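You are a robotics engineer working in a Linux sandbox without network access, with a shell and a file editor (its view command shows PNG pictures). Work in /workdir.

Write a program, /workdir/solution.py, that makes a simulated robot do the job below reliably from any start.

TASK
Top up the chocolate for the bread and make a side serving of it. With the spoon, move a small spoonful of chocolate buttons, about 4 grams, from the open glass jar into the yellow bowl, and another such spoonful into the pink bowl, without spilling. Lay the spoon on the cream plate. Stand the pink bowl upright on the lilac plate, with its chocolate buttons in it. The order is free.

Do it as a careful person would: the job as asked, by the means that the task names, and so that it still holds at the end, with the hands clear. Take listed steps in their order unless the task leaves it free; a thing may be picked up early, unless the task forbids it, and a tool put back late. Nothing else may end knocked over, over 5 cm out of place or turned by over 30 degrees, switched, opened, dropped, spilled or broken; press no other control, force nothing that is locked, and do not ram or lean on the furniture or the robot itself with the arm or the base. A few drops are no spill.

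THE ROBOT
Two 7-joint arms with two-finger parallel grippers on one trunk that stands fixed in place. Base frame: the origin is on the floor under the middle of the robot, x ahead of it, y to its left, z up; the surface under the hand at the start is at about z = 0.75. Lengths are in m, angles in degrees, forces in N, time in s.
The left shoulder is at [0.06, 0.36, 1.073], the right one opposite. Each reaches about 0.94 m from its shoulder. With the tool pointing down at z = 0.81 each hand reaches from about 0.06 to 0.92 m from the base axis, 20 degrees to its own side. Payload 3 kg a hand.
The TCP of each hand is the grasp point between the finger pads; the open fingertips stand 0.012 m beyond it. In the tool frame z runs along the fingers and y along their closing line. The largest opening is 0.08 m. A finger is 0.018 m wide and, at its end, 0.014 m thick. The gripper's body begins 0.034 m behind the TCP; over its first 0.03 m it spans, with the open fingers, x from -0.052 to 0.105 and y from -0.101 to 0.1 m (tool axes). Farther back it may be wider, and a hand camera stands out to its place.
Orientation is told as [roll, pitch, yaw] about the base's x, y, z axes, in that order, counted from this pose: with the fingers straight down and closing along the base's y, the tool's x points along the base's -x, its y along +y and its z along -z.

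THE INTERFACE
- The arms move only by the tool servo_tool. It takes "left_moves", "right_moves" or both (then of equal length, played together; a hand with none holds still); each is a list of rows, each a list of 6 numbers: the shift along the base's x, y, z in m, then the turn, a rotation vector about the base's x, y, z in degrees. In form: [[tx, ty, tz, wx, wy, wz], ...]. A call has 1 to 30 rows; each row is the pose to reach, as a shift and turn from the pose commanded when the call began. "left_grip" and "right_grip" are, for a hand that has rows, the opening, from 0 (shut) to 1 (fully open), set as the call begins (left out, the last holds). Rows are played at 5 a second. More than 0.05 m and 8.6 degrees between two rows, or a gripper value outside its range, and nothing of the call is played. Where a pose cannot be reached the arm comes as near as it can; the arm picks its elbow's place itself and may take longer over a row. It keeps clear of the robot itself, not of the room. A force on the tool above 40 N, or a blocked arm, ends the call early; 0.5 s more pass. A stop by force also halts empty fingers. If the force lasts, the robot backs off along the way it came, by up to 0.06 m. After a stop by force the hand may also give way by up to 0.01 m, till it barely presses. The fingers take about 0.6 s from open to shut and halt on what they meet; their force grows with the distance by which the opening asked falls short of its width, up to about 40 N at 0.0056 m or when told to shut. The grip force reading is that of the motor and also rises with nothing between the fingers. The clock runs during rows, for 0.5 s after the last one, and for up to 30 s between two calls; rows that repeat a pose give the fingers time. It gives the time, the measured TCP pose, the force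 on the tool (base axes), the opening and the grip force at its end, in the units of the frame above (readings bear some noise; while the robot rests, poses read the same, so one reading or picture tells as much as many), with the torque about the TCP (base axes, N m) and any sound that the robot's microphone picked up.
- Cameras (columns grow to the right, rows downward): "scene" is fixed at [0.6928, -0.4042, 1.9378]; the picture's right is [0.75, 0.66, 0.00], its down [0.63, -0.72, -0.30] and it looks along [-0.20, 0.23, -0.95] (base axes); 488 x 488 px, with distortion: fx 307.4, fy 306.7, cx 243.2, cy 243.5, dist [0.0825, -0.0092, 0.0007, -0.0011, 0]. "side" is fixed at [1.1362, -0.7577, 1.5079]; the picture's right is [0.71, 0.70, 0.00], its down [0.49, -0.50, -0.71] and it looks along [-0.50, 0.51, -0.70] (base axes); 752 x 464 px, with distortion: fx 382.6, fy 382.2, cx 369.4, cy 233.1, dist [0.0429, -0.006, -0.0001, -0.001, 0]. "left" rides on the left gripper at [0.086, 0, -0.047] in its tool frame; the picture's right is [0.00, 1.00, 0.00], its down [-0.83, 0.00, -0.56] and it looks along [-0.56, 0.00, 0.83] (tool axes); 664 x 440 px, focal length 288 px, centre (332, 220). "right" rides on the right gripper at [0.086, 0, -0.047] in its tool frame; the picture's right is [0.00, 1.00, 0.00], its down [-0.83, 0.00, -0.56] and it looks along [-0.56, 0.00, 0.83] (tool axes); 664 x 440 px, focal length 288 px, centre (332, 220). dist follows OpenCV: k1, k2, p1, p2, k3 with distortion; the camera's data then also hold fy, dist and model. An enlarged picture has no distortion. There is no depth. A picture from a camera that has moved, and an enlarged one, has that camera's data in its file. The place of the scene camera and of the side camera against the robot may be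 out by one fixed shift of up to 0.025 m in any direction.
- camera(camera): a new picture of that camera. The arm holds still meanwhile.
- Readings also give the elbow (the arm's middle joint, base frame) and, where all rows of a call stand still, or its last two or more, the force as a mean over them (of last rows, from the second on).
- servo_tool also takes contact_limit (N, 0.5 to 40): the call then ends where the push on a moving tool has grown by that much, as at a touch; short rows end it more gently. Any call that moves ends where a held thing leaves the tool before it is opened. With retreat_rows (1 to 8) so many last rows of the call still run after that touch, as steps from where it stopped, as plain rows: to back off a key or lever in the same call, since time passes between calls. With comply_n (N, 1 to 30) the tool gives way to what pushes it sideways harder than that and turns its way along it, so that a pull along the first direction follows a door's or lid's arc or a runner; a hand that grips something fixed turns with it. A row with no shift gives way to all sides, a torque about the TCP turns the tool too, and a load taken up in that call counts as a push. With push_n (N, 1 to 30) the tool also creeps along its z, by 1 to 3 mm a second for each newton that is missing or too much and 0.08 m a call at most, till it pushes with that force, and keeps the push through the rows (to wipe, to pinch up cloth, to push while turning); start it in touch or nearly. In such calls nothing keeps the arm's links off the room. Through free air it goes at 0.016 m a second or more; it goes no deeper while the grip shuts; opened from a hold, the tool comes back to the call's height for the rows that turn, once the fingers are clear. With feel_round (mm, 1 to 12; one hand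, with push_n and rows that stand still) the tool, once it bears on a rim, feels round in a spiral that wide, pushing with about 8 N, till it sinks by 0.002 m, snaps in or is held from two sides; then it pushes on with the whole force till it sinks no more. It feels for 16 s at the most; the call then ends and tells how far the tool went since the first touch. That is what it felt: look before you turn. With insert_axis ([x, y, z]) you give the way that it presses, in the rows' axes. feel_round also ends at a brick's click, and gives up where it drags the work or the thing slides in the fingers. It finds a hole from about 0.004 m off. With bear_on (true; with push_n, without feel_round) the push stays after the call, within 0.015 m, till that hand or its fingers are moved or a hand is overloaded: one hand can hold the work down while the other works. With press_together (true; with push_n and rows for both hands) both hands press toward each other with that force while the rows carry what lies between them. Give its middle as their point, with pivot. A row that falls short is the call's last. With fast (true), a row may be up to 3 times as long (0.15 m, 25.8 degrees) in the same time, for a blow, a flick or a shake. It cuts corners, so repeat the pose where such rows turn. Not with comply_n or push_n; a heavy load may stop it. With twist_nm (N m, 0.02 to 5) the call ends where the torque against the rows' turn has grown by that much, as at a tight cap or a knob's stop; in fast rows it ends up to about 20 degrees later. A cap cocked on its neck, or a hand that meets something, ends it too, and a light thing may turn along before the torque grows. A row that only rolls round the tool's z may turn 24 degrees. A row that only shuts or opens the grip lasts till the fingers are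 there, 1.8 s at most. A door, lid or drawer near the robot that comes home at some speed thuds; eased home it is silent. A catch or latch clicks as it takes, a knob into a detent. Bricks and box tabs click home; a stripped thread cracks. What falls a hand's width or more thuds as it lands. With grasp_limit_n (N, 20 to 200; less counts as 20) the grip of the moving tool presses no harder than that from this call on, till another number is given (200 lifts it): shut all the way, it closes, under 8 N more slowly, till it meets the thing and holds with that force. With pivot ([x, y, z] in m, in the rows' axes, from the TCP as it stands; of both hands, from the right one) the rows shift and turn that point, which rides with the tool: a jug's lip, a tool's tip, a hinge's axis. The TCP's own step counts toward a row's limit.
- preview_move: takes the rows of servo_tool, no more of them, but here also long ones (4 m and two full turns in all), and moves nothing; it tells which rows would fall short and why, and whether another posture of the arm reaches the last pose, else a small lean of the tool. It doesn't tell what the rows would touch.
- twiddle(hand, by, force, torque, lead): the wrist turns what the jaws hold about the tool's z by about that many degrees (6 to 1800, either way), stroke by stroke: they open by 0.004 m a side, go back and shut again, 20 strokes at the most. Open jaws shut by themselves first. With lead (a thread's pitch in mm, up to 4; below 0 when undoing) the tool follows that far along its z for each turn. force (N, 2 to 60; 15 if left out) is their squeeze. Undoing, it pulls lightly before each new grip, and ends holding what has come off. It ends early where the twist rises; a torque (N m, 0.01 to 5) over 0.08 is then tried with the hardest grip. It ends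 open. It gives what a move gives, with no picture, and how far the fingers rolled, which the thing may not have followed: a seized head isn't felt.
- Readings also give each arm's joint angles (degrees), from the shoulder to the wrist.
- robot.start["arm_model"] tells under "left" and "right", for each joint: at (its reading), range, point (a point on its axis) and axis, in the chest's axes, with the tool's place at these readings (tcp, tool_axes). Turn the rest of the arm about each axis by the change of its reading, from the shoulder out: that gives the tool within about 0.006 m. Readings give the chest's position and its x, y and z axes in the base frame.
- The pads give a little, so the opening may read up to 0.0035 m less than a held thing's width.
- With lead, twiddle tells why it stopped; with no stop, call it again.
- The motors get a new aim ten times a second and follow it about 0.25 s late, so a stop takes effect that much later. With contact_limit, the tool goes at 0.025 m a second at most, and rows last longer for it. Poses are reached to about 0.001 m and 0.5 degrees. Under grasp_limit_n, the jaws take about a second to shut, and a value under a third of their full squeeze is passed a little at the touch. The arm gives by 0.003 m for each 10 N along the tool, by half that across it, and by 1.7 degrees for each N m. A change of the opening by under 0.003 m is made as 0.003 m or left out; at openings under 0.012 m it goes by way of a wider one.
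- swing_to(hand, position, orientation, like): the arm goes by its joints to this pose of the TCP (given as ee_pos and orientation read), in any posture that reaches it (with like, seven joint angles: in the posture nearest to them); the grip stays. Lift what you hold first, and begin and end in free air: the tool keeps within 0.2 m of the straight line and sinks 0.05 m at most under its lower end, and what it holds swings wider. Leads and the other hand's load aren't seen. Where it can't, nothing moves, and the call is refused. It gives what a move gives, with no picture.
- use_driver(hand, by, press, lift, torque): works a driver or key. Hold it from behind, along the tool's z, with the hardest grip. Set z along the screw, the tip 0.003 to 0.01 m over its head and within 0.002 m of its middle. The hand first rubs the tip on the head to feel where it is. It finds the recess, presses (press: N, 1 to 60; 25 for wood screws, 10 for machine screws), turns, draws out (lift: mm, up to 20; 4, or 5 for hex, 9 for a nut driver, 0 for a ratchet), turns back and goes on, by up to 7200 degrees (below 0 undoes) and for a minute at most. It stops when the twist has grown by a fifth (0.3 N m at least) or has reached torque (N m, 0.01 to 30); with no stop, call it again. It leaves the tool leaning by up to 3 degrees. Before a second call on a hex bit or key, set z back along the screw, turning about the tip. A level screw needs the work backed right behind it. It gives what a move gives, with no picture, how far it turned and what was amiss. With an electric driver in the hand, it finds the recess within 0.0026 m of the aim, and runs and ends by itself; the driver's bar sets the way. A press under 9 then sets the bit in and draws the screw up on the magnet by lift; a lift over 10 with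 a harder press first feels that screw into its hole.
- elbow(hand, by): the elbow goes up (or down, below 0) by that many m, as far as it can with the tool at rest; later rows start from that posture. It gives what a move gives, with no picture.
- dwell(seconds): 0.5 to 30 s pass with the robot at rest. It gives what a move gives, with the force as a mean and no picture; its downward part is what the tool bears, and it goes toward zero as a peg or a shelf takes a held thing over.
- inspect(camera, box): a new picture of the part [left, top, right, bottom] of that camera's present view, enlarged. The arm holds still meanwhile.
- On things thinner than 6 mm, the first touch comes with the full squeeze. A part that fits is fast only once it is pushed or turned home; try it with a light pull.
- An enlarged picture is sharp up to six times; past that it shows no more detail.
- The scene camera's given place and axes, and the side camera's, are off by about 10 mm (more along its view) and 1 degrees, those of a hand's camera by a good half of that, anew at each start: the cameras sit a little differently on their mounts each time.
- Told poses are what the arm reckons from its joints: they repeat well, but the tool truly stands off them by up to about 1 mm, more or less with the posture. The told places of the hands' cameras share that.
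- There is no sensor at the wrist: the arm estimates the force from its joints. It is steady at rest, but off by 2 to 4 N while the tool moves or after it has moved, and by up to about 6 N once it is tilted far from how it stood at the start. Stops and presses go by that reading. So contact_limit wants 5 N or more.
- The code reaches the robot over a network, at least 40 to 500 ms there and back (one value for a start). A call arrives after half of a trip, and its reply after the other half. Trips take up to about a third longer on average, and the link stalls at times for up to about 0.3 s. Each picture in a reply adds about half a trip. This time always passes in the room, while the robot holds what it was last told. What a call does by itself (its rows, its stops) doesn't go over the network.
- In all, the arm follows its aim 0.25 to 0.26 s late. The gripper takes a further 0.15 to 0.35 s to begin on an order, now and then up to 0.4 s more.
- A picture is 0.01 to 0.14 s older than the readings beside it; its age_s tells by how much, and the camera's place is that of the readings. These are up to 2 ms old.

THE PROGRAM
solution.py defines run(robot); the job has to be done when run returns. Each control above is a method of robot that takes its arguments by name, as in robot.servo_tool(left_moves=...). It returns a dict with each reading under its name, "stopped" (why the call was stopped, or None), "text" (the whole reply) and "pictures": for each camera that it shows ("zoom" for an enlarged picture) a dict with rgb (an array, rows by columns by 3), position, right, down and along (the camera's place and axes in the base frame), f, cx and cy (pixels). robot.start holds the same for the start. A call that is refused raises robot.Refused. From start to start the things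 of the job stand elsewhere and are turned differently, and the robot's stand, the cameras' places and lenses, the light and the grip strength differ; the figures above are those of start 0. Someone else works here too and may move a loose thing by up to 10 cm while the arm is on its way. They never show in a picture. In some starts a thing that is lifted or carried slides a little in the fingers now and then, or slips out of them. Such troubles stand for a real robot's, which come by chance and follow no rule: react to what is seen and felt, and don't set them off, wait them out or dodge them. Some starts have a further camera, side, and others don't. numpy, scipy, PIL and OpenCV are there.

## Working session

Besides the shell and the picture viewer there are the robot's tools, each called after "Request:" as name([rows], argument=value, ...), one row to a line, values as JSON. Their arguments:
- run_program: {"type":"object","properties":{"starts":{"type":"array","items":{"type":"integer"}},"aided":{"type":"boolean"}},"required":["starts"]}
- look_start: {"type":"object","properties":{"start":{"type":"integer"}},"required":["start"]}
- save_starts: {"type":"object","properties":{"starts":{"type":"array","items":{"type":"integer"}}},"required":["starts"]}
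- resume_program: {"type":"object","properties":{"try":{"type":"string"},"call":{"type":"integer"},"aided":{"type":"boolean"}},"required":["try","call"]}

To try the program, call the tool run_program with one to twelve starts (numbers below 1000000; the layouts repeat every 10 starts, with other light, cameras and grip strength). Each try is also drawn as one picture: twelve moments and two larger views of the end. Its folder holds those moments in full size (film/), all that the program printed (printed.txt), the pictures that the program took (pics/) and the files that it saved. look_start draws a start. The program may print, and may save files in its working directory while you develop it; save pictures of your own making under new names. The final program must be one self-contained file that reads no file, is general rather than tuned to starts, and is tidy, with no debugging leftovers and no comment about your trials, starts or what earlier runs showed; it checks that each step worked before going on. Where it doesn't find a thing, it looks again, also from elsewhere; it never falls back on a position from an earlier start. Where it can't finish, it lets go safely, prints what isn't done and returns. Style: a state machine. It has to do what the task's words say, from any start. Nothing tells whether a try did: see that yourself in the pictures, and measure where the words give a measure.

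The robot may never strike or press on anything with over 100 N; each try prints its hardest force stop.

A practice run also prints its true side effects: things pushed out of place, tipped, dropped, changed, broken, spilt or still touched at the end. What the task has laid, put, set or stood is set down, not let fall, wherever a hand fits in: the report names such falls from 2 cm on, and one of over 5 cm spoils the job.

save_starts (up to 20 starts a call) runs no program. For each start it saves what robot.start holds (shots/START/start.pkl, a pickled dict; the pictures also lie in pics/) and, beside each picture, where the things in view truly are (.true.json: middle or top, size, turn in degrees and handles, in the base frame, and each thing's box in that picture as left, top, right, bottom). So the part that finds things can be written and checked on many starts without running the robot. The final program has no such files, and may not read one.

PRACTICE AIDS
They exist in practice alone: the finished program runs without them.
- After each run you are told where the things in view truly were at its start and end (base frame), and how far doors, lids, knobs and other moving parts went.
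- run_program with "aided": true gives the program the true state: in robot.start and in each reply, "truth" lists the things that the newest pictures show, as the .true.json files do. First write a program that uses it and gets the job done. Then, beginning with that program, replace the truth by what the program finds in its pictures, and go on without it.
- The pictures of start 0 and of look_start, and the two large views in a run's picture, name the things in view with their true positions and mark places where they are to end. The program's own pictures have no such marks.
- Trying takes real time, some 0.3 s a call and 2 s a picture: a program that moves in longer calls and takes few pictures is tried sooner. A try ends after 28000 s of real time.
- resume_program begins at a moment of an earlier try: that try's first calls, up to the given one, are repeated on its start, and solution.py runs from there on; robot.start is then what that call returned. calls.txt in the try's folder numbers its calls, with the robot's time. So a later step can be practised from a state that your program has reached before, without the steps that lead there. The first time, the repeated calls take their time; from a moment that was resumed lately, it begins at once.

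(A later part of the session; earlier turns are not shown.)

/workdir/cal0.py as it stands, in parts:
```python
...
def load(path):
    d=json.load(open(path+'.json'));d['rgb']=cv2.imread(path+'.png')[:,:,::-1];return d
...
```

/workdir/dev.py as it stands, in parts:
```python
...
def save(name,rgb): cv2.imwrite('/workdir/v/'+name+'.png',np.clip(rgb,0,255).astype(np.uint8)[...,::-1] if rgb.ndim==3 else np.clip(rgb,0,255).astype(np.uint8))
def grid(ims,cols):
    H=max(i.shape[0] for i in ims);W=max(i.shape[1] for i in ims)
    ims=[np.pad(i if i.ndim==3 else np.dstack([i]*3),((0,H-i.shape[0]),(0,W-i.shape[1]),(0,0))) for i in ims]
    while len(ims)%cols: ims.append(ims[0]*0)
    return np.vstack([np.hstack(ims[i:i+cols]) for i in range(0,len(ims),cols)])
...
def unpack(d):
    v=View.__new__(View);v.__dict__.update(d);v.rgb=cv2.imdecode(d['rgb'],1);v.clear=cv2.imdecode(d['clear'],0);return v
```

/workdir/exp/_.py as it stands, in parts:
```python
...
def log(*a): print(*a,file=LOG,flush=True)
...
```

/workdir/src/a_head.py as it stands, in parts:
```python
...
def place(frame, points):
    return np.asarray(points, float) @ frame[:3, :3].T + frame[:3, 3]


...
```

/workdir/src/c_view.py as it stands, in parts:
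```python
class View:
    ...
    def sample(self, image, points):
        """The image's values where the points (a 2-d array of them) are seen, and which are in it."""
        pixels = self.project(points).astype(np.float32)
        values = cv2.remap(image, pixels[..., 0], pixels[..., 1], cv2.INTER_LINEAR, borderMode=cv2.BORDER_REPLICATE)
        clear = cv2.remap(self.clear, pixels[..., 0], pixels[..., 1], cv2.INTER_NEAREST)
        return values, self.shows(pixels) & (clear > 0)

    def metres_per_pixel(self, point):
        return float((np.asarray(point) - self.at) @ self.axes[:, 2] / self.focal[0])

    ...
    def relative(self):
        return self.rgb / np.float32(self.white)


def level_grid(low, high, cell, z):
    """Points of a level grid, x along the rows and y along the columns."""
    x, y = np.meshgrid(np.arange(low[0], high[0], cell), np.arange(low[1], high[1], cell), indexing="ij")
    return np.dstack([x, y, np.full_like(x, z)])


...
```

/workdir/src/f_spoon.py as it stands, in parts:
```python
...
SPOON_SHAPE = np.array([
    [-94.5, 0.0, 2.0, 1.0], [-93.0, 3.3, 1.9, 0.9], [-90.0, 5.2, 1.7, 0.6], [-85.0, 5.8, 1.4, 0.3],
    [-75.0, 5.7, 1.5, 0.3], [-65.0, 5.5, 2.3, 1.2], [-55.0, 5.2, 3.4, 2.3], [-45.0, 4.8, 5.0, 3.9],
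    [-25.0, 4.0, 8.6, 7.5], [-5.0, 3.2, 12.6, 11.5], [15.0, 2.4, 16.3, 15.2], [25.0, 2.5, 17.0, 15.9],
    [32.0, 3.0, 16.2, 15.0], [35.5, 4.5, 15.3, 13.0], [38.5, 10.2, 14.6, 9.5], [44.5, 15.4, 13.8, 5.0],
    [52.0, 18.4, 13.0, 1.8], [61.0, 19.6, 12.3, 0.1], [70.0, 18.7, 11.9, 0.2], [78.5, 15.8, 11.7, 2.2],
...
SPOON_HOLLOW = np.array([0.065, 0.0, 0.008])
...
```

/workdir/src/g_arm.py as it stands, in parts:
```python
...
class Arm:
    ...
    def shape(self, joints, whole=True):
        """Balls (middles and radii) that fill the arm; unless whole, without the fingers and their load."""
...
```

```bash
cd /workdir && cat > cnt.py <<'E'
from dev import *
def sets(pats):
    out=[]
    for pat in pats:
      for f in sorted(glob.glob(f'runs/{pat}/data.pkl')):
        for i,d in enumerate(pickle.load(open(f,'rb'))):
            out.append((f.split('/')[1].replace('_start','/')+f'/{i}',[unpack(v) for v in d['views'] if v],d['fit'],d.get('par')))
    return out
def topdown(w,F,img=None,z=.009,cell=.00025):
    P=level_grid([.03,-.024],[.10,.024],cell,z);return w.sample(w.relative() if img is None else img,place(F,P))[0]
def show(rel): return np.clip(rel,0,1)**.6*255
E
cat > t3.py <<'E'
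from cnt import *
S=sets(['010*27']);ims=[]
def prob(w):
    rel=cv2.GaussianBlur(w.relative(),(0,0),1);sat=np.log((rel[...,0]+.02)/(rel[...,2]+.02))
    return (np.clip((sat-.2)/.15,0,1)*np.clip((1.05-sat)/.15,0,1)*(rel[...,0]>.15)).astype(np.float32)
for n,V,F,par in S[1:]:
    g=np.stack(np.meshgrid(np.arange(.036,.096,.0005),np.arange(-.02,.02,.0005),np.arange(0,.024,.0005),indexing='ij'),-1)
    P=place(F,g.reshape(g.shape[0],-1,3));sc=0
    for w in V:
        p=cv2.GaussianBlur(prob(w),(0,0),.0025/w.metres_per_pixel(place(F,SPOON_HOLLOW)));sc=sc+np.log(w.sample(p,P)[0]+.02)
    sc=np.exp(sc/len(V)).reshape(g.shape[:3]);C=[]
    while sc.max()>.3:
        k=np.unravel_index(sc.argmax(),sc.shape);C.append(np.r_[g[k],sc[k]]);sc[np.linalg.norm(g-g[k],axis=-1)<.0085]=0
    C=np.array(C);x,y=C[:,0],C[:,1]
    u,e,hw=(np.interp(x,SPOON_SHAPE[:,0],SPOON_SHAPE[:,k]) for k in(3,2,1))
    print(n,[tuple(np.round([c[0]*1e3,c[1]*1e3,c[2]*1e3,(c[2]-s)*1e3,c[3]],1).tolist()) for c,s in zip(C,u+(e-u)*(y/hw)**2)], np.sort(cdist(C[:,:3],C[:,:3]),axis=1)[:,1:2].ravel()*1000)
    ims+=[topdown(w,F,np.dstack([prob(w)]*3)*255,cell=.0004) for w in V[1:4]]
save('a',grid(ims,9))
E
python3 t3.py
```

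```text
010/27/1 [(82.5, 1.0, 9.0, 5.2, 0.8), (45.5, 0.5, 9.5, 4.9, 0.8), (68.5, -0.5, 5.5, 5.3, 0.7), (70.0, -4.5, 13.0, 12.1, 0.5), (85.0, -0.5, 17.0, 12.2, 0.5), (81.0, 2.0, 0.5, -2.9, 0.5), (43.0, 2.0, 1.5, -4.8, 0.5), (48.5, 0.5, 17.5, 14.2, 0.4), (54.0, 7.0, 19.0, 16.0, 0.3), (66.0, -6.5, 0.0, -1.5, 0.3)] [8.5147 8.5147 8.5147 8.6313 8.5147 8.6891 8.5147 8.544  8.6458 8.5147]
010/27/2 [(70.5, -1.0, 6.5, 6.1, 0.8), (78.0, 6.0, 14.0, 10.6, 0.8), (71.0, 10.0, 11.0, 7.2, 0.7), (81.0, -3.0, 8.0, 4.4, 0.7), (76.5, -2.0, 0.5, -1.4, 0.7), (72.0, 8.5, 19.5, 16.3, 0.7), (76.5, -7.0, 14.0, 10.5, 0.6), (71.0, 1.0, 15.0, 14.5, 0.6), (77.5, 5.0, 5.5, 2.6, 0.6), (78.0, 3.0, 22.0, 19.6, 0.6), (70.0, 4.5, 0.0, -0.9, 0.6), (75.5, -9.0, 5.5, 1.1, 0.5), (83.0, -2.0, 16.5, 12.3, 0.5), (78.0, -5.5, 22.5, 19.3, 0.4), (80.5, 11.0, 20.5, 12.7, 0.3), (69.5, 12.5, 3.0, -2.4, 0.3), (84.0, -6.0, 0.5, -5.5, 0.3), (70.0, 0.5, 23.5, 23.3, 0.3)] [8.5294 8.5147 8.5147 8.5    8.5    8.5147 8.5    8.5732 8.5732 8.5147 8.5294 8.5147 8.5586 8.5147 8.5147 8.5147 8.5    8.5147]
010/27/3 [(79.5, 1.5, 7.5, 4.8, 0.8), (73.0, 10.0, 10.0, 5.6, 0.8), (59.5, -9.0, 6.5, 3.5, 0.6), (74.5, 6.0, 2.0, -0.5, 0.6), (78.5, 5.5, 15.0, 11.6, 0.5), (73.0, 11.0, 18.5, 13.4, 0.5), (77.5, -2.0, 0.0, -2.1, 0.4), (68.5, 12.0, 3.0, -2.0, 0.4), (83.5, -1.5, 14.5, 10.2, 0.3), (76.5, 5.0, 23.5, 20.8, 0.3)] [ 8.5147  8.5586 20.3777  8.544   8.5294  8.5294  8.5147  8.544   8.6023  8.5586]
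010/27/4 [(86.0, -2.0, 11.0, 5.6, 0.8), (71.0, 9.5, 10.5, 7.0, 0.8), (80.5, 6.0, 10.0, 5.6, 0.8), (71.0, -2.0, 7.0, 6.4, 0.7), (83.0, 1.0, 3.5, -0.5, 0.7), (72.5, 7.0, 18.5, 16.0, 0.7), (78.0, -7.0, 11.0, 7.1, 0.6), (82.5, 2.5, 17.5, 13.4, 0.6), (70.5, 6.5, 2.5, 0.8, 0.6), (79.0, -5.0, 19.5, 16.1, 0.5), (76.5, -4.5, 1.0, -1.5, 0.5), (72.5, -1.0, 15.5, 14.7, 0.5), (88.5, -3.5, 19.0, 11.6, 0.5), (79.0, 8.5, 2.0, -3.2, 0.5), (80.0, 11.0, 17.0, 9.4, 0.4), (66.0, -0.5, 0.0, -0.2, 0.3), (87.0, -6.5, 3.5, -4.4, 0.3)] [8.5147 8.5147 8.5147 8.5147 8.5    8.5147 8.7892 8.5147 8.5586 8.5147 8.5147 8.544  8.5147 8.5147 8.6168 8.6891 8.5   ]
010/27/5 [(72.0, -2.0, 11.5, 10.7, 0.8), (58.5, 2.5, 7.0, 6.2, 0.8), (84.0, -6.0, 12.0, 6.0, 0.7), (69.0, -2.5, 3.5, 3.1, 0.6), (82.5, -3.5, 4.0, -0.3, 0.5), (58.5, 6.0, 15.0, 13.3, 0.5), (79.0, 7.0, 14.0, 9.7, 0.5), (74.5, -0.5, 19.5, 18.2, 0.5), (85.0, -5.0, 20.5, 14.6, 0.4), (77.5, 4.5, 6.0, 3.3, 0.4), (80.0, 5.5, 22.5, 18.5, 0.4), (63.5, 3.0, 0.0, -0.4, 0.4), (55.0, 6.0, 0.0, -2.4, 0.4), (66.0, 4.0, 11.0, 10.3, 0.3), (57.0, -2.5, 0.0, -1.1, 0.3), (60.0, 6.0, 23.5, 22.1, 0.3)] [8.5    8.5732 8.5147 8.5294 8.5147 8.6313 8.5147 8.5147 8.6168 8.5147 8.6747 8.5147 8.5732 8.5    8.5147 8.6313]
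010/27/6 [(73.5, -2.5, 7.5, 6.3, 0.8), (74.5, -2.5, 16.0, 14.5, 0.5), (71.5, 1.0, 0.0, -0.6, 0.4), (75.5, -6.5, 0.0, -3.0, 0.3), (79.5, 4.0, 18.5, 15.3, 0.3)] [8.5147 8.5586 8.5    8.5    8.5732]
```

View /workdir/v/a.png

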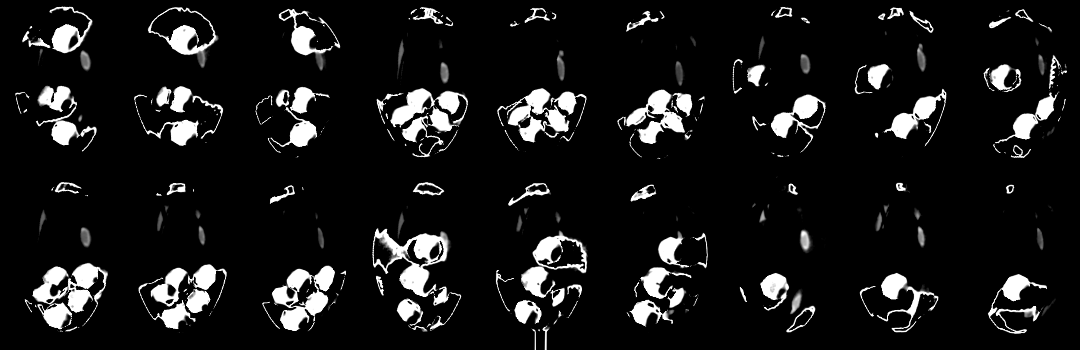

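```bash
cd /workdir && ls -la . src exp && wc -l src/* exp/* && cat build.sh ex.sh && cat src/a_head.py src/b_kin.py src/c_view.py
```

```text
.:
total 24144
drwxr-xr-x 10 agent agent     4096 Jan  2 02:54 .
drwxr-xr-x 22 root  root      4096 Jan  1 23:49 ..
drwxr-xr-x  2 agent agent     4096 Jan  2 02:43 __pycache__
-rwxr-xr-x  1 agent agent      141 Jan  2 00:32 build.sh
-rw-r--r--  1 agent agent      877 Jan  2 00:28 cal0.py
-rw-r--r--  1 agent agent      536 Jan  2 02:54 cnt.py
-rw-r--r--  1 agent agent     2019 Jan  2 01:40 dev.py
-rwxr-xr-x  1 agent agent       91 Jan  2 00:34 ex.sh
drwxr-xr-x  2 agent agent     4096 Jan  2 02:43 exp
-rw-r--r--  1 agent agent     1561 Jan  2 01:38 fake.py
-rwxr-xr-x  1 agent agent      176 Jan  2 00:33 last.sh
-rw-r--r--  1 agent agent     1598 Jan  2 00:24 lib0.py
-rw-r--r--  1 agent agent      956 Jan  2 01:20 mk_spoonset.py
-rw-r--r--  1 agent agent      826 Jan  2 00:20 mont.py
-rw-r--r--  1 agent agent      176 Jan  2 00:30 mount0L.npy
-rw-r--r--  1 agent agent     1811 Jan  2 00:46 mounts.pkl
drwxr-xr-x  2 agent agent     4096 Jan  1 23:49 pics
drwxr-xr-x 36 agent agent     4096 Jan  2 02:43 runs
drwxr-xr-x 22 agent agent     4096 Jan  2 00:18 shots
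-rw-r--r--  1 agent agent      572 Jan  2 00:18 show.py
-rw-r--r--  1 agent agent    55717 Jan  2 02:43 solution.py
-rw-r--r--  1 agent agent 24556855 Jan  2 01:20 spoonset.pkl
drwxr-xr-x  2 agent agent     4096 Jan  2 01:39 src
drwxr-xr-x  3 agent agent     4096 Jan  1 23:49 start0
-rw-r--r--  1 agent agent     2272 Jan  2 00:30 t1.py
-rw-r--r--  1 agent agent     1181 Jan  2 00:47 t2.py
-rw-r--r--  1 agent agent     1180 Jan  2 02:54 t3.py
drwxr-xr-x  2 agent agent     4096 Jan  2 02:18 v

exp:
total 44
drwxr-xr-x  2 agent agent 4096 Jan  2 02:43 .
drwxr-xr-x 10 agent agent 4096 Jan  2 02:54 ..
-rw-r--r--  1 agent agent 2414 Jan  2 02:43 _.py
-rw-r--r--  1 agent agent  808 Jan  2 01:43 common.py
-rw-r--r--  1 agent agent 1467 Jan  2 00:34 e1.py
-rw-r--r--  1 agent agent 1852 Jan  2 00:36 e2.py
-rw-r--r--  1 agent agent 1657 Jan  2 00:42 e3.py
-rw-r--r--  1 agent agent 1402 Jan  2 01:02 e4.py
-rw-r--r--  1 agent agent 1487 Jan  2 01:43 e5.py
-rw-r--r--  1 agent agent 2833 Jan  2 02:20 e6.py
-rw-r--r--  1 agent agent 1606 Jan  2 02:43 e7.py

src:
total 72
drwxr-xr-x  2 agent agent  4096 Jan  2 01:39 .
drwxr-xr-x 10 agent agent  4096 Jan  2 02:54 ..
-rw-r--r--  1 agent agent  3188 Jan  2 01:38 a_head.py
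-rw-r--r--  1 agent agent  3967 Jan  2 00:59 b_kin.py
-rw-r--r--  1 agent agent  4568 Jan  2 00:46 c_view.py
-rw-r--r--  1 agent agent  6659 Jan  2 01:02 e_round.py
-rw-r--r--  1 agent agent  7031 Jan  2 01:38 f_spoon.py
-rw-r--r--  1 agent agent 11852 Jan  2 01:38 g_arm.py
-rw-r--r--  1 agent agent  6919 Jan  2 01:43 i_find.py
-rw-r--r--  1 agent agent  9119 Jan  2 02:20 k_spoonwork.py
   93 src/a_head.py
   78 src/b_kin.py
   89 src/c_view.py
  126 src/e_round.py
  123 src/f_spoon.py
  248 src/g_arm.py
  130 src/i_find.py
  189 src/k_spoonwork.py
   49 exp/_.py
   22 exp/common.py
   27 exp/e1.py
   32 exp/e2.py
   26 exp/e3.py
   21 exp/e4.py
   22 exp/e5.py
   44 exp/e6.py
   27 exp/e7.py
 1346 total
#!/bin/bash
# build.sh [experiment file]
cd /workdir; cat src/[a-y]_*.py ${1:-src/z_run.py} > solution.py; python3 -m py_compile solution.py
#!/bin/bash
cd /workdir; cat exp/common.py exp/$1.py > exp/_.py; ./build.sh exp/_.py; date
from collections import namedtuple

import cv2
import numpy as np
from scipy import ndimage
from scipy.optimize import least_squares
from scipy.spatial.distance import cdist
from scipy.spatial.transform import Rotation

UP = np.array([0.0, 0.0, 1.0])
NOMINAL_TABLE = 0.75
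TOOL_DOWN = np.diag([-1.0, 1.0, -1.0])
CAMERA_AT = np.array([0.086, 0.0, -0.047])
CAMERA_AXES = np.array([[0.0, -0.829, -0.559], [1.0, 0.0, 0.0], [0.0, -0.559, 0.829]])


class Trouble(Exception):
    """A step did not go as planned."""


class ShortOfGoal(Trouble):
    """An arm did not get all the way."""


def turn(axis, degrees):
    """The matrix of a turn about an axis, given as 'x', 'y', 'z' or as a unit vector."""
    axis = np.eye(3)["xyz".index(axis)] if isinstance(axis, str) else axis
    return cv2.Rodrigues(np.asarray(axis, float) * np.radians(degrees))[0]


def turn_between(first, second):
    """The rotation vector, in degrees and base axes, that takes one set of axes to another."""
    return Rotation.from_matrix(second @ first.T).as_rotvec(degrees=True)


def flat(heading):
    return np.array([np.cos(np.radians(heading)), np.sin(np.radians(heading)), 0.0])


def bearing(vector):
    return float(np.degrees(np.arctan2(vector[1], vector[0])))


def wrap(degrees):
    return (degrees + 180.0) % 360.0 - 180.0


def pose(position, axes=None):
    frame = np.eye(4)
    frame[:3, 3] = position
    if axes is not None:
        frame[:3, :3] = axes
    return frame


def place(frame, points):
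    return np.asarray(points, float) @ frame[:3, :3].T + frame[:3, 3]


def shifted(frame, by):
    return pose(frame[:3, 3] + by, frame[:3, :3])


def between(first, second, step=0.03, angle=6.0):
    """Evenly spaced poses that lead from the first pose (left out) to the second."""
    shift = second[:3, 3] - first[:3, 3]
    spin = np.radians(turn_between(first[:3, :3], second[:3, :3]))
    count = max(1, int(np.ceil(max(np.linalg.norm(shift) / step, np.degrees(np.linalg.norm(spin)) / angle))))
    return [pose(first[:3, 3] + shift * k / count, cv2.Rodrigues(spin * k / count)[0] @ first[:3, :3])
            for k in range(1, count + 1)]


def through(poses, step=0.03, angle=6.0):
    """The way from the first pose (left out) through all the others."""
    return [goal for first, second in zip(poses, poses[1:]) for goal in between(first, second, step, angle)]


def apart(first, second):
    """How far two poses are from each other, in m and in degrees."""
    return np.linalg.norm(first[:3, 3] - second[:3, 3]), np.linalg.norm(turn_between(first[:3, :3], second[:3, :3]))


def span(first, second):
    """The level distance between two points."""
    return float(np.linalg.norm(np.asarray(first)[:2] - np.asarray(second)[:2]))


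def camera_pose(target, distance, heading, dip, roll=0.0):
    """The tool pose whose camera looks at the target along a heading, dip degrees below level."""
    along = turn("z", heading) @ turn("y", dip)[:, 0]
    right = turn(along, roll) @ flat(heading + 90)
    axes = Rotation.from_matrix(np.c_[right, np.cross(along, right), along] @ CAMERA_AXES.T).as_matrix()
    return pose(np.asarray(target) - along * distance - axes @ CAMERA_AT, axes)


class Chain:
    """The kinematics of one arm, for choosing postures and checking ways beforehand."""

    def __init__(self, model, chest):
        self.zero = np.array(model["at"], float)
        self.low, self.high = np.array(model["range"], float).T
        self.points = np.array(model["point"], float) + chest
        self.axes = np.array(model["axis"], float)
        self.axes /= np.linalg.norm(self.axes, axis=1)[:, None]
        self.tool = pose(np.array(model["tcp"]) + chest,
                         Rotation.from_matrix(np.array(model["tool_axes"]).T).as_matrix())
        self.shoulder = self.points[0]
        self.easy = (self.low + self.high) / 2
        self.easy[1] = 15.0

    def forward(self, joints):
        """The tool's pose, and each joint's point and axis."""
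        spin, shift = np.eye(3), np.zeros(3)
        points, axes = np.empty((7, 3)), np.empty((7, 3))
        for k, angle in enumerate(np.radians(joints - self.zero)):
            points[k], axes[k] = spin @ self.points[k] + shift, spin @ self.axes[k]
            spin = spin @ cv2.Rodrigues(self.axes[k] * angle)[0]
            shift = points[k] - spin @ self.points[k]
        return pose(shift, spin) @ self.tool, points, axes

    def solve(self, goal, joints, relax=0.0, rounds=40):
        """Joint angles near the given ones that reach the goal, or None; relax eases the posture."""
        joints = np.array(joints, float)
        for k in range(rounds):
            tool, points, axes = self.forward(joints)
            error = np.r_[goal[:3, 3] - tool[:3, 3], 0.3 * cv2.Rodrigues(goal[:3, :3] @ tool[:3, :3].T)[0].ravel()]
            easing = relax if k < rounds - 10 else 0.0
            if np.linalg.norm(error) < 3e-4 and not easing:
                return joints
            jacobian = np.r_[np.cross(axes, tool[:3, 3] - points).T, 0.3 * axes.T]
            inverse = jacobian.T @ np.linalg.inv(jacobian @ jacobian.T + 1e-4 * np.eye(6))
            step = inverse @ error
            if easing:
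                off = (joints - self.easy) / (self.high - self.low) * 2
                pull = -(0.3 * off * [1, 0, 3, 0, 1, 1, 1] + off ** 7)
                step += easing * (pull - inverse @ (jacobian @ pull))
            step = np.degrees(step)
            joints = np.clip(joints + step * min(1.0, 20.0 / max(np.abs(step).max(), 1e-9)), self.low, self.high)
        return None

    def room(self, joints):
        """Degrees left to the nearest joint limit, or to the stretched elbow."""
        return float(min((joints - self.low).min(), (self.high - joints).min(), joints[3] - 32.0))

    def posture(self, goal):
        """The easiest elbow-up posture at the goal, or None."""
        if np.linalg.norm(goal[:3, 3] - 0.21 * goal[:3, 2] - self.shoulder) > 0.81:
            return None
        azimuth = bearing(goal[:3, 3] - self.shoulder)
        yaw = bearing(goal[:3, 1]) - 90 - azimuth
        sense = np.sign(self.axes[0, 2]), np.sign(self.forward(self.easy)[2][6] @ -self.forward(self.easy)[0][:3, 2])
        best = None
        for wrist in (wrap(sense[1] * yaw - self.easy[6]) + self.easy[6], self.easy[6] - 100, self.easy[6] + 100):
            seed = np.clip([sense[0] * azimuth, 15, 0, 115, 0, 70, wrist], self.low + 5, self.high - 5)
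            joints = self.solve(goal, seed, relax=0.5)
            if joints is not None and self.forward(joints)[1][3, 2] > self.shoulder[2] + 0.08:
                if best is None or self.room(joints) > self.room(best) + 3:
                    best = joints
                if self.room(best) > 25:
                    break
        return best

    def follow(self, joints, way):
        """The postures on a way that is followed from the given one, or None where it can't be."""
        postures = []
        for goal in way:
            joints = self.solve(goal, joints, rounds=12)
            if joints is None:
                return None
            postures.append(joints)
        return postures


class View:
    """A picture and its camera; mount is the camera's shift and turn against its told place."""

    def __init__(self, picture, mount=None, white=None):
        self.rgb = np.ascontiguousarray(picture["rgb"]).astype(np.uint8)
        self.told_at = np.array(picture["position"], float)
        self.told_axes = Rotation.from_matrix(np.c_[picture["right"], picture["down"], picture["along"]]).as_matrix()
        self.focal = np.array([picture["f"], picture.get("fy", picture["f"])], float)
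        self.middle = np.array([picture["cx"], picture["cy"]], float)
        if np.any(picture.get("dist", 0.0)):
            lens = np.array([[self.focal[0], 0, self.middle[0]], [0, self.focal[1], self.middle[1]], [0, 0, 1]])
            self.rgb = cv2.undistort(self.rgb, lens, np.array(picture["dist"], float))
        self.size = np.array(self.rgb.shape[1::-1])
        self.mount(np.zeros(6) if mount is None else mount)
        self.clear = np.ones(self.rgb.shape[:2], np.uint8)
        self.white = self.table_colour(white)

    def mount(self, offset):
        self.at = self.told_at + self.told_axes @ offset[:3]
        self.axes = self.told_axes @ cv2.Rodrigues(np.array(offset[3:], float))[0]

    def project(self, points):
        local = (np.asarray(points, float) - self.at) @ self.axes
        return local[..., :2] / np.maximum(local[..., 2:], 1e-3) * self.focal + self.middle

    def rays(self, pixels):
        plane = (np.asarray(pixels, float) - self.middle) / self.focal
        return np.concatenate([plane, np.ones(plane.shape[:-1] + (1,))], -1) @ self.axes.T

    def at_height(self, pixels, z):
        rays = self.rays(pixels)
        return self.at + rays * (z - self.at[2]) / rays[..., 2:]

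    def shows(self, pixels, border=2):
        return np.all((pixels >= border) & (pixels <= self.size - 1 - border), axis=-1)

    def sample(self, image, points):
        """The image's values where the points (a 2-d array of them) are seen, and which are in it."""
        pixels = self.project(points).astype(np.float32)
        values = cv2.remap(image, pixels[..., 0], pixels[..., 1], cv2.INTER_LINEAR, borderMode=cv2.BORDER_REPLICATE)
        clear = cv2.remap(self.clear, pixels[..., 0], pixels[..., 1], cv2.INTER_NEAREST)
        return values, self.shows(pixels) & (clear > 0)

    def metres_per_pixel(self, point):
        return float((np.asarray(point) - self.at) @ self.axes[:, 2] / self.focal[0])

    def hide(self, corners):
        """Leave out the part of the picture that a convex body covers."""
        corners = np.asarray(corners)
        corners = corners[(corners - self.at) @ self.axes[:, 2] > 0.01]
        if len(corners) > 2:
            outline = cv2.convexHull(np.clip(self.project(corners), -2e4, 2e4).astype(np.int32))
            cv2.fillConvexPoly(self.clear, outline, 0)

    def table_colour(self, hint):
        """The bare table's colour in this picture; hint is its colour in another of this camera."""
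        if hint is None:
            x, y = np.meshgrid(np.arange(0.36, 0.95, 0.01), np.arange(-0.48, 0.6, 0.01))
            colours, seen = self.sample(self.rgb, np.dstack([x, y, np.full_like(x, NOMINAL_TABLE)]))
            hint = np.median(colours[seen] if seen.sum() > 200 else self.rgb.reshape(-1, 3), axis=0)
        colours = self.rgb[::4, ::4].reshape(-1, 3) + 6.0
        hue = np.log(colours[:, ::2] / colours[:, 1:2]) - np.log((hint[::2] + 6.0) / (hint[1] + 6.0))
        alike = (np.abs(hue).max(axis=1) < 0.05) & (colours[:, 1] > 0.55 * hint[1])
        return np.median(colours[alike], axis=0) - 6.0 if alike.mean() > 0.05 else hint

    def tints(self, blur=1.0):
        """Brightness, redness and blueness against the table, as logarithms."""
        logs = np.log((cv2.GaussianBlur(self.rgb.astype(np.float32), (0, 0), blur) + 6) / np.float32(self.white + 6))
        return logs[..., 1], logs[..., 0] - logs[..., 1], logs[..., 2] - logs[..., 1]

    def relative(self):
        return self.rgb / np.float32(self.white)


def level_grid(low, high, cell, z):
    """Points of a level grid, x along the rows and y along the columns."""
    x, y = np.meshgrid(np.arange(low[0], high[0], cell), np.arange(low[1], high[1], cell), indexing="ij")
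    return np.dstack([x, y, np.full_like(x, z)])


def box_corners(low, high):
    return np.array([[x, y, z] for x in (low[0], high[0]) for y in (low[1], high[1]) for z in (low[2], high[2])])


def disc(radius):
    span = np.arange(-int(radius), int(radius) + 1)
    return (np.hypot(span[:, None], span) <= radius).astype(np.uint8)
```

```bash
cd /workdir && cat src/g_arm.py
```

```text
def box_points(low, high, spacing=0.02):
    """Points all over the faces of a box."""
    lines = [np.linspace(a, b, 2 + int(abs(b - a) / spacing)) for a, b in zip(low, high)]
    points = np.stack(np.meshgrid(*lines), -1).reshape(-1, 3)
    return points[np.any(np.isclose(points, low) | np.isclose(points, high), axis=1)]


HAND_BOXES = [((-0.034, -0.102, -0.125), (0.034, 0.102, -0.034)), ((0.034, -0.03, -0.075), (0.106, 0.03, -0.034))]
HAND_POINTS = np.concatenate([box_points(*box) for box in HAND_BOXES])
JOINT_ROOM = 3.0
ARM_GAP = 0.06
Route = namedtuple("Route", "start over goal joints postures")


def finger_boxes(gap, pad=0.0):
    for side in (1, -1):
        yield (-0.010 - pad, side * (gap / 2 - pad), -0.010), (0.010 + pad, side * (gap / 2 + 0.015 + pad), 0.012 + pad)
        yield (-0.011 - pad, side * (gap / 2 - pad), -0.036), (0.011 + pad, side * (gap / 2 + 0.027 + pad), -0.010 + pad)


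class Arm:
    """One arm: its readings, its moves and its camera."""

    def __init__(self, rig, side):
        self.rig, self.robot, self.side = rig, rig.robot, side
        self.chain = Chain(self.robot.start["arm_model"][side], np.array(self.robot.start["chest position"]))
        self.rest = pose([0.36, 1.45 * self.chain.shoulder[1], 1.12], TOOL_DOWN)
        self.lens = View(self.robot.start["pictures"][side])
        self.mount, self.white = np.zeros(6), self.lens.white
        self.load, self.laden = np.zeros((0, 3)), False

    @property
    def other(self):
        return self.rig.right if self is self.rig.left else self.rig.left

    @property
    def pose(self):
        reading = self.rig.reading
        axes = Rotation.from_euler("xyz", reading[self.side + "_orientation"], degrees=True).as_matrix()
        return pose(reading[self.side + "_ee_pos"], axes @ TOOL_DOWN)

    @property
    def joints(self):
        return np.array(self.rig.reading[self.side + "_joint angles"], float)

    @property
    def gap(self):
        return float(self.rig.reading[self.side + "_finger_gap"])

    def at(self, goal, distance, angle):
        off = apart(self.pose, goal)
        return off[0] <= distance and off[1] <= angle

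    def shape(self, joints, whole=True):
        """Balls (middles and radii) that fill the arm; unless whole, without the fingers and their load."""
        tool, points, _ = self.chain.forward(joints)
        parts = [HAND_POINTS]
        if whole:
            parts += [self.load] + [box_corners(*box) for box in finger_boxes(self.gap)]
        hand = place(tool, np.concatenate(parts))
        bends = [points[0], points[2], points[3], points[4], place(tool, [0, 0, -0.21])]
        links = np.concatenate([np.linspace(a, b, 6) for a, b in zip(bends, bends[1:])]
                               + [place(tool, [[0, 0, -0.16], [0, 0, -0.26]])])
        return np.r_[hand, links], np.r_[np.zeros(len(hand)), np.full(len(links), 0.06)]

    def clearance(self, joints, whole=True):
        """The least distance to the table and the things on it."""
        return self.rig.room.clearance(*self.shape(joints, whole))

    def elbow_room(self, postures):
        """The least distance to the other arm, as that stands now."""
        theirs, their_radii = self.other.shape(self.other.joints)
        return min((cdist(mine, theirs) - radii[:, None] - their_radii).min() for mine, radii in map(self.shape, postures))

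    def posture(self, goal, margin=0.02, whole=True):
        """A posture at the goal that has room in the joints and is clear of the things, or None."""
        joints = self.chain.posture(goal)
        if joints is None or self.chain.room(joints) < JOINT_ROOM or self.clearance(joints, whole) < margin:
            return None
        return joints

    def ease(self, joints, way, margin=0.005, whole=False):
        """The least room in the joints on a way from the given posture; below 0 where the way is barred."""
        postures = self.chain.follow(joints, way)
        if postures is None or min(self.clearance(posture, whole) for posture in postures) < margin:
            return -1.0
        return min(map(self.chain.room, postures))

    def make_room(self, postures):
        """Send the other arm to rest if it is in the way of these postures."""
        if self.elbow_room(postures) < ARM_GAP:
            self.other.park()

    def send(self, way, opening=None, **options):
        """Go through the poses, a row each, as far as the arm gets; tells why it was stopped, or None."""
        if opening is not None:
            options[self.side + "_grip"] = float(np.clip(opening / 0.08, 0, 1))
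        way = through([self.pose] + list(way), 0.045, 8.0)
        for part in np.array_split(np.arange(len(way)), int(np.ceil(len(way) / 30))):
            now = self.pose
            options[self.side + "_moves"] = [
                np.r_[way[k][:3, 3] - now[:3, 3], turn_between(now[:3, :3], way[k][:3, :3])].tolist() for k in part]
            stopped = self.rig.note(self.robot.servo_tool(**options))["stopped"]
            if stopped or not self.at(way[part[-1]], 0.01, 5.0):
                return stopped
        return None

    def play(self, way, opening=None, **options):
        """Go through the poses and make sure that the last one is reached."""
        postures = self.chain.follow(self.joints, way[::2] + way[-1:])
        if postures is not None:
            self.make_room(postures)
        stopped = self.send(way, opening, **options)
        if not stopped and self.at(way[-1], 0.01, 5.0) and not self.at(way[-1], 0.0015, 1.0):
            stopped = self.send(way[-1:] * 2, **options)
        if stopped:
            raise Trouble(f"the {self.side} arm was stopped: {stopped}")
        if not self.at(way[-1], 0.004, 2.5):
            raise ShortOfGoal(f"the {self.side} arm fell short")

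    def move(self, goal, step=0.03, angle=6.0, **options):
        self.play(between(self.pose, goal, step, angle), **options)

    def grip(self, opening, **options):
        self.send([self.pose] * 5, opening, **options)

    def raised(self, goal, height):
        """The goal, lifted where need be till the hand and its load are that high over the table."""
        lowest = place(goal, np.r_[HAND_POINTS, self.load, [[0, 0.06, 0.012], [0, -0.06, 0.012]]])[:, 2].min()
        return shifted(goal, UP * max(0.0, self.rig.room.table + height - lowest))

    def route(self, goal, joints):
        """A way to the goal in the given posture: up into free air, across by the joints and down; or None."""
        for height in (0.16, 0.22, 0.30):
            start, over = self.raised(self.pose, height), self.raised(goal, height)
            rise = self.chain.follow(self.joints, between(self.pose, start))
            fall = self.chain.follow(joints, between(goal, over))
            if fall is None:
                return None
            if rise is None:
                start, rise = self.pose, [self.joints]
            across = list(np.linspace(rise[-1], fall[-1], 12))
            if min(map(self.clearance, across)) > min(0.035, self.clearance(rise[-1]) - 0.002):
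                return Route(start, over, goal, fall[-1], rise + across + fall)
        return None

    def travel(self, route, careful=True):
        """Go a route; if careful, the other arm is sent to rest where it is in the way."""
        if route is None:
            raise Trouble(f"the {self.side} arm has no free way")
        if self.at(route.goal, 0.001, 1.0):
            return
        if careful:
            self.make_room(route.postures)
        if not self.at(route.start, 0.002, 2.0):
            self.send(between(self.pose, route.start))
        if not self.swing(route.over, route.joints):
            if careful:
                self.other.park()
            if not (careful and self.swing(route.over, route.joints)):
                self.move(route.over)
        if not self.at(route.goal, 0.002, 2.0):
            self.move(route.goal)

    def swing(self, goal, joints):
        """Go to the goal by the joints; tells whether the robot found a way."""
        angles = Rotation.from_matrix(goal[:3, :3] @ TOOL_DOWN).as_euler("xyz", degrees=True)
        try:
            reply = self.robot.swing_to(hand=self.side, position=goal[:3, 3].tolist(), orientation=angles.tolist(),
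                                        like=joints.tolist())
        except self.robot.Refused:
            return False
        if self.rig.note(reply)["stopped"]:
            raise Trouble(f"the {self.side} arm was stopped: {reply['stopped']}")
        return True

    def park(self):
        self.travel(self.route(self.rest, self.chain.posture(self.rest)), careful=False)

    def go(self, goals, beside=False):
        """Go to the first of the poses that is easy to get to, and tell whether there was one.

        beside tells that the other arm has to stay where it is.
        """
        for goal in goals:
            joints = self.posture(goal, 0.03)
            route = None if joints is None or self.chain.room(joints) < 10 else self.route(goal, joints)
            if route and not (beside and self.elbow_room(route.postures) < ARM_GAP):
                try:
                    self.travel(route, careful=not beside)
                    return True
                except ShortOfGoal:
                    continue
        return False

    def aim(self, target, sights, beside=False):
        """Point the camera at a target by the first of the sights (distance, heading, dip) that can be had."""
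        return self.go((camera_pose(target, *sight, roll) for sight in sights for roll in (0, -60, 60, -120, 120, 180)),
                       beside)

    def look(self, point=None, radius=0.0):
        """A picture from the hand's camera; with a point, an enlarged one of what lies round it."""
        if point is None:
            picture = self.robot.camera(camera=self.side)["pictures"][self.side]
        else:
            lens = self.lens
            local = (point - place(self.pose, CAMERA_AT)) @ self.pose[:3, :3] @ CAMERA_AXES - self.mount[:3]
            local = local @ cv2.Rodrigues(self.mount[3:])[0]
            half = lens.size / 2 * np.clip(radius * lens.focal[0] / local[2] / (lens.size[1] / 2), 1 / 6, 1)
            middle = np.clip(local[:2] / local[2] * lens.focal + lens.middle, half, lens.size - half)
            box = np.round(np.r_[middle - half, middle + half]).astype(int).tolist()
            picture = self.robot.inspect(camera=self.side, box=box)["pictures"]["zoom"]
        view = View(picture, self.mount, self.white)
        for arm in (self, self.other):
            for box in list(finger_boxes(arm.gap, 0.005 if arm is self else 0.003)) + (HAND_BOXES if arm is not self else []):
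                view.hide(place(arm.pose, box_corners(*box)))
        return view


class Room:
    """What is known of the table and of the round things on it."""

    def __init__(self):
        self.table, self.things = NOMINAL_TABLE, {}

    def clearance(self, points, radii=0.0, but=()):
        gaps = points[:, 2] - self.table
        for name, centre in self.things.items():
            if name not in but:
                out = np.linalg.norm(points[:, :2] - centre[:2], axis=1) - KINDS[name].radius - 0.0015
                over = points[:, 2] - centre[2] - KINDS[name].height - 0.0015
                outside = np.hypot(np.maximum(out, 0), np.maximum(over, 0))
                gaps = np.minimum(gaps, outside + np.minimum(np.maximum(out, over), 0))
        return float((gaps - radii).min())


class Rig:
    """The robot, its newest readings and the room round it."""

    def __init__(self, robot):
        self.robot, self.reading, self.room = robot, dict(robot.start), Room()
        self.left, self.right = Arm(self, "left"), Arm(self, "right")

    def note(self, reply):
        self.reading.update(reply)
        return reply
```

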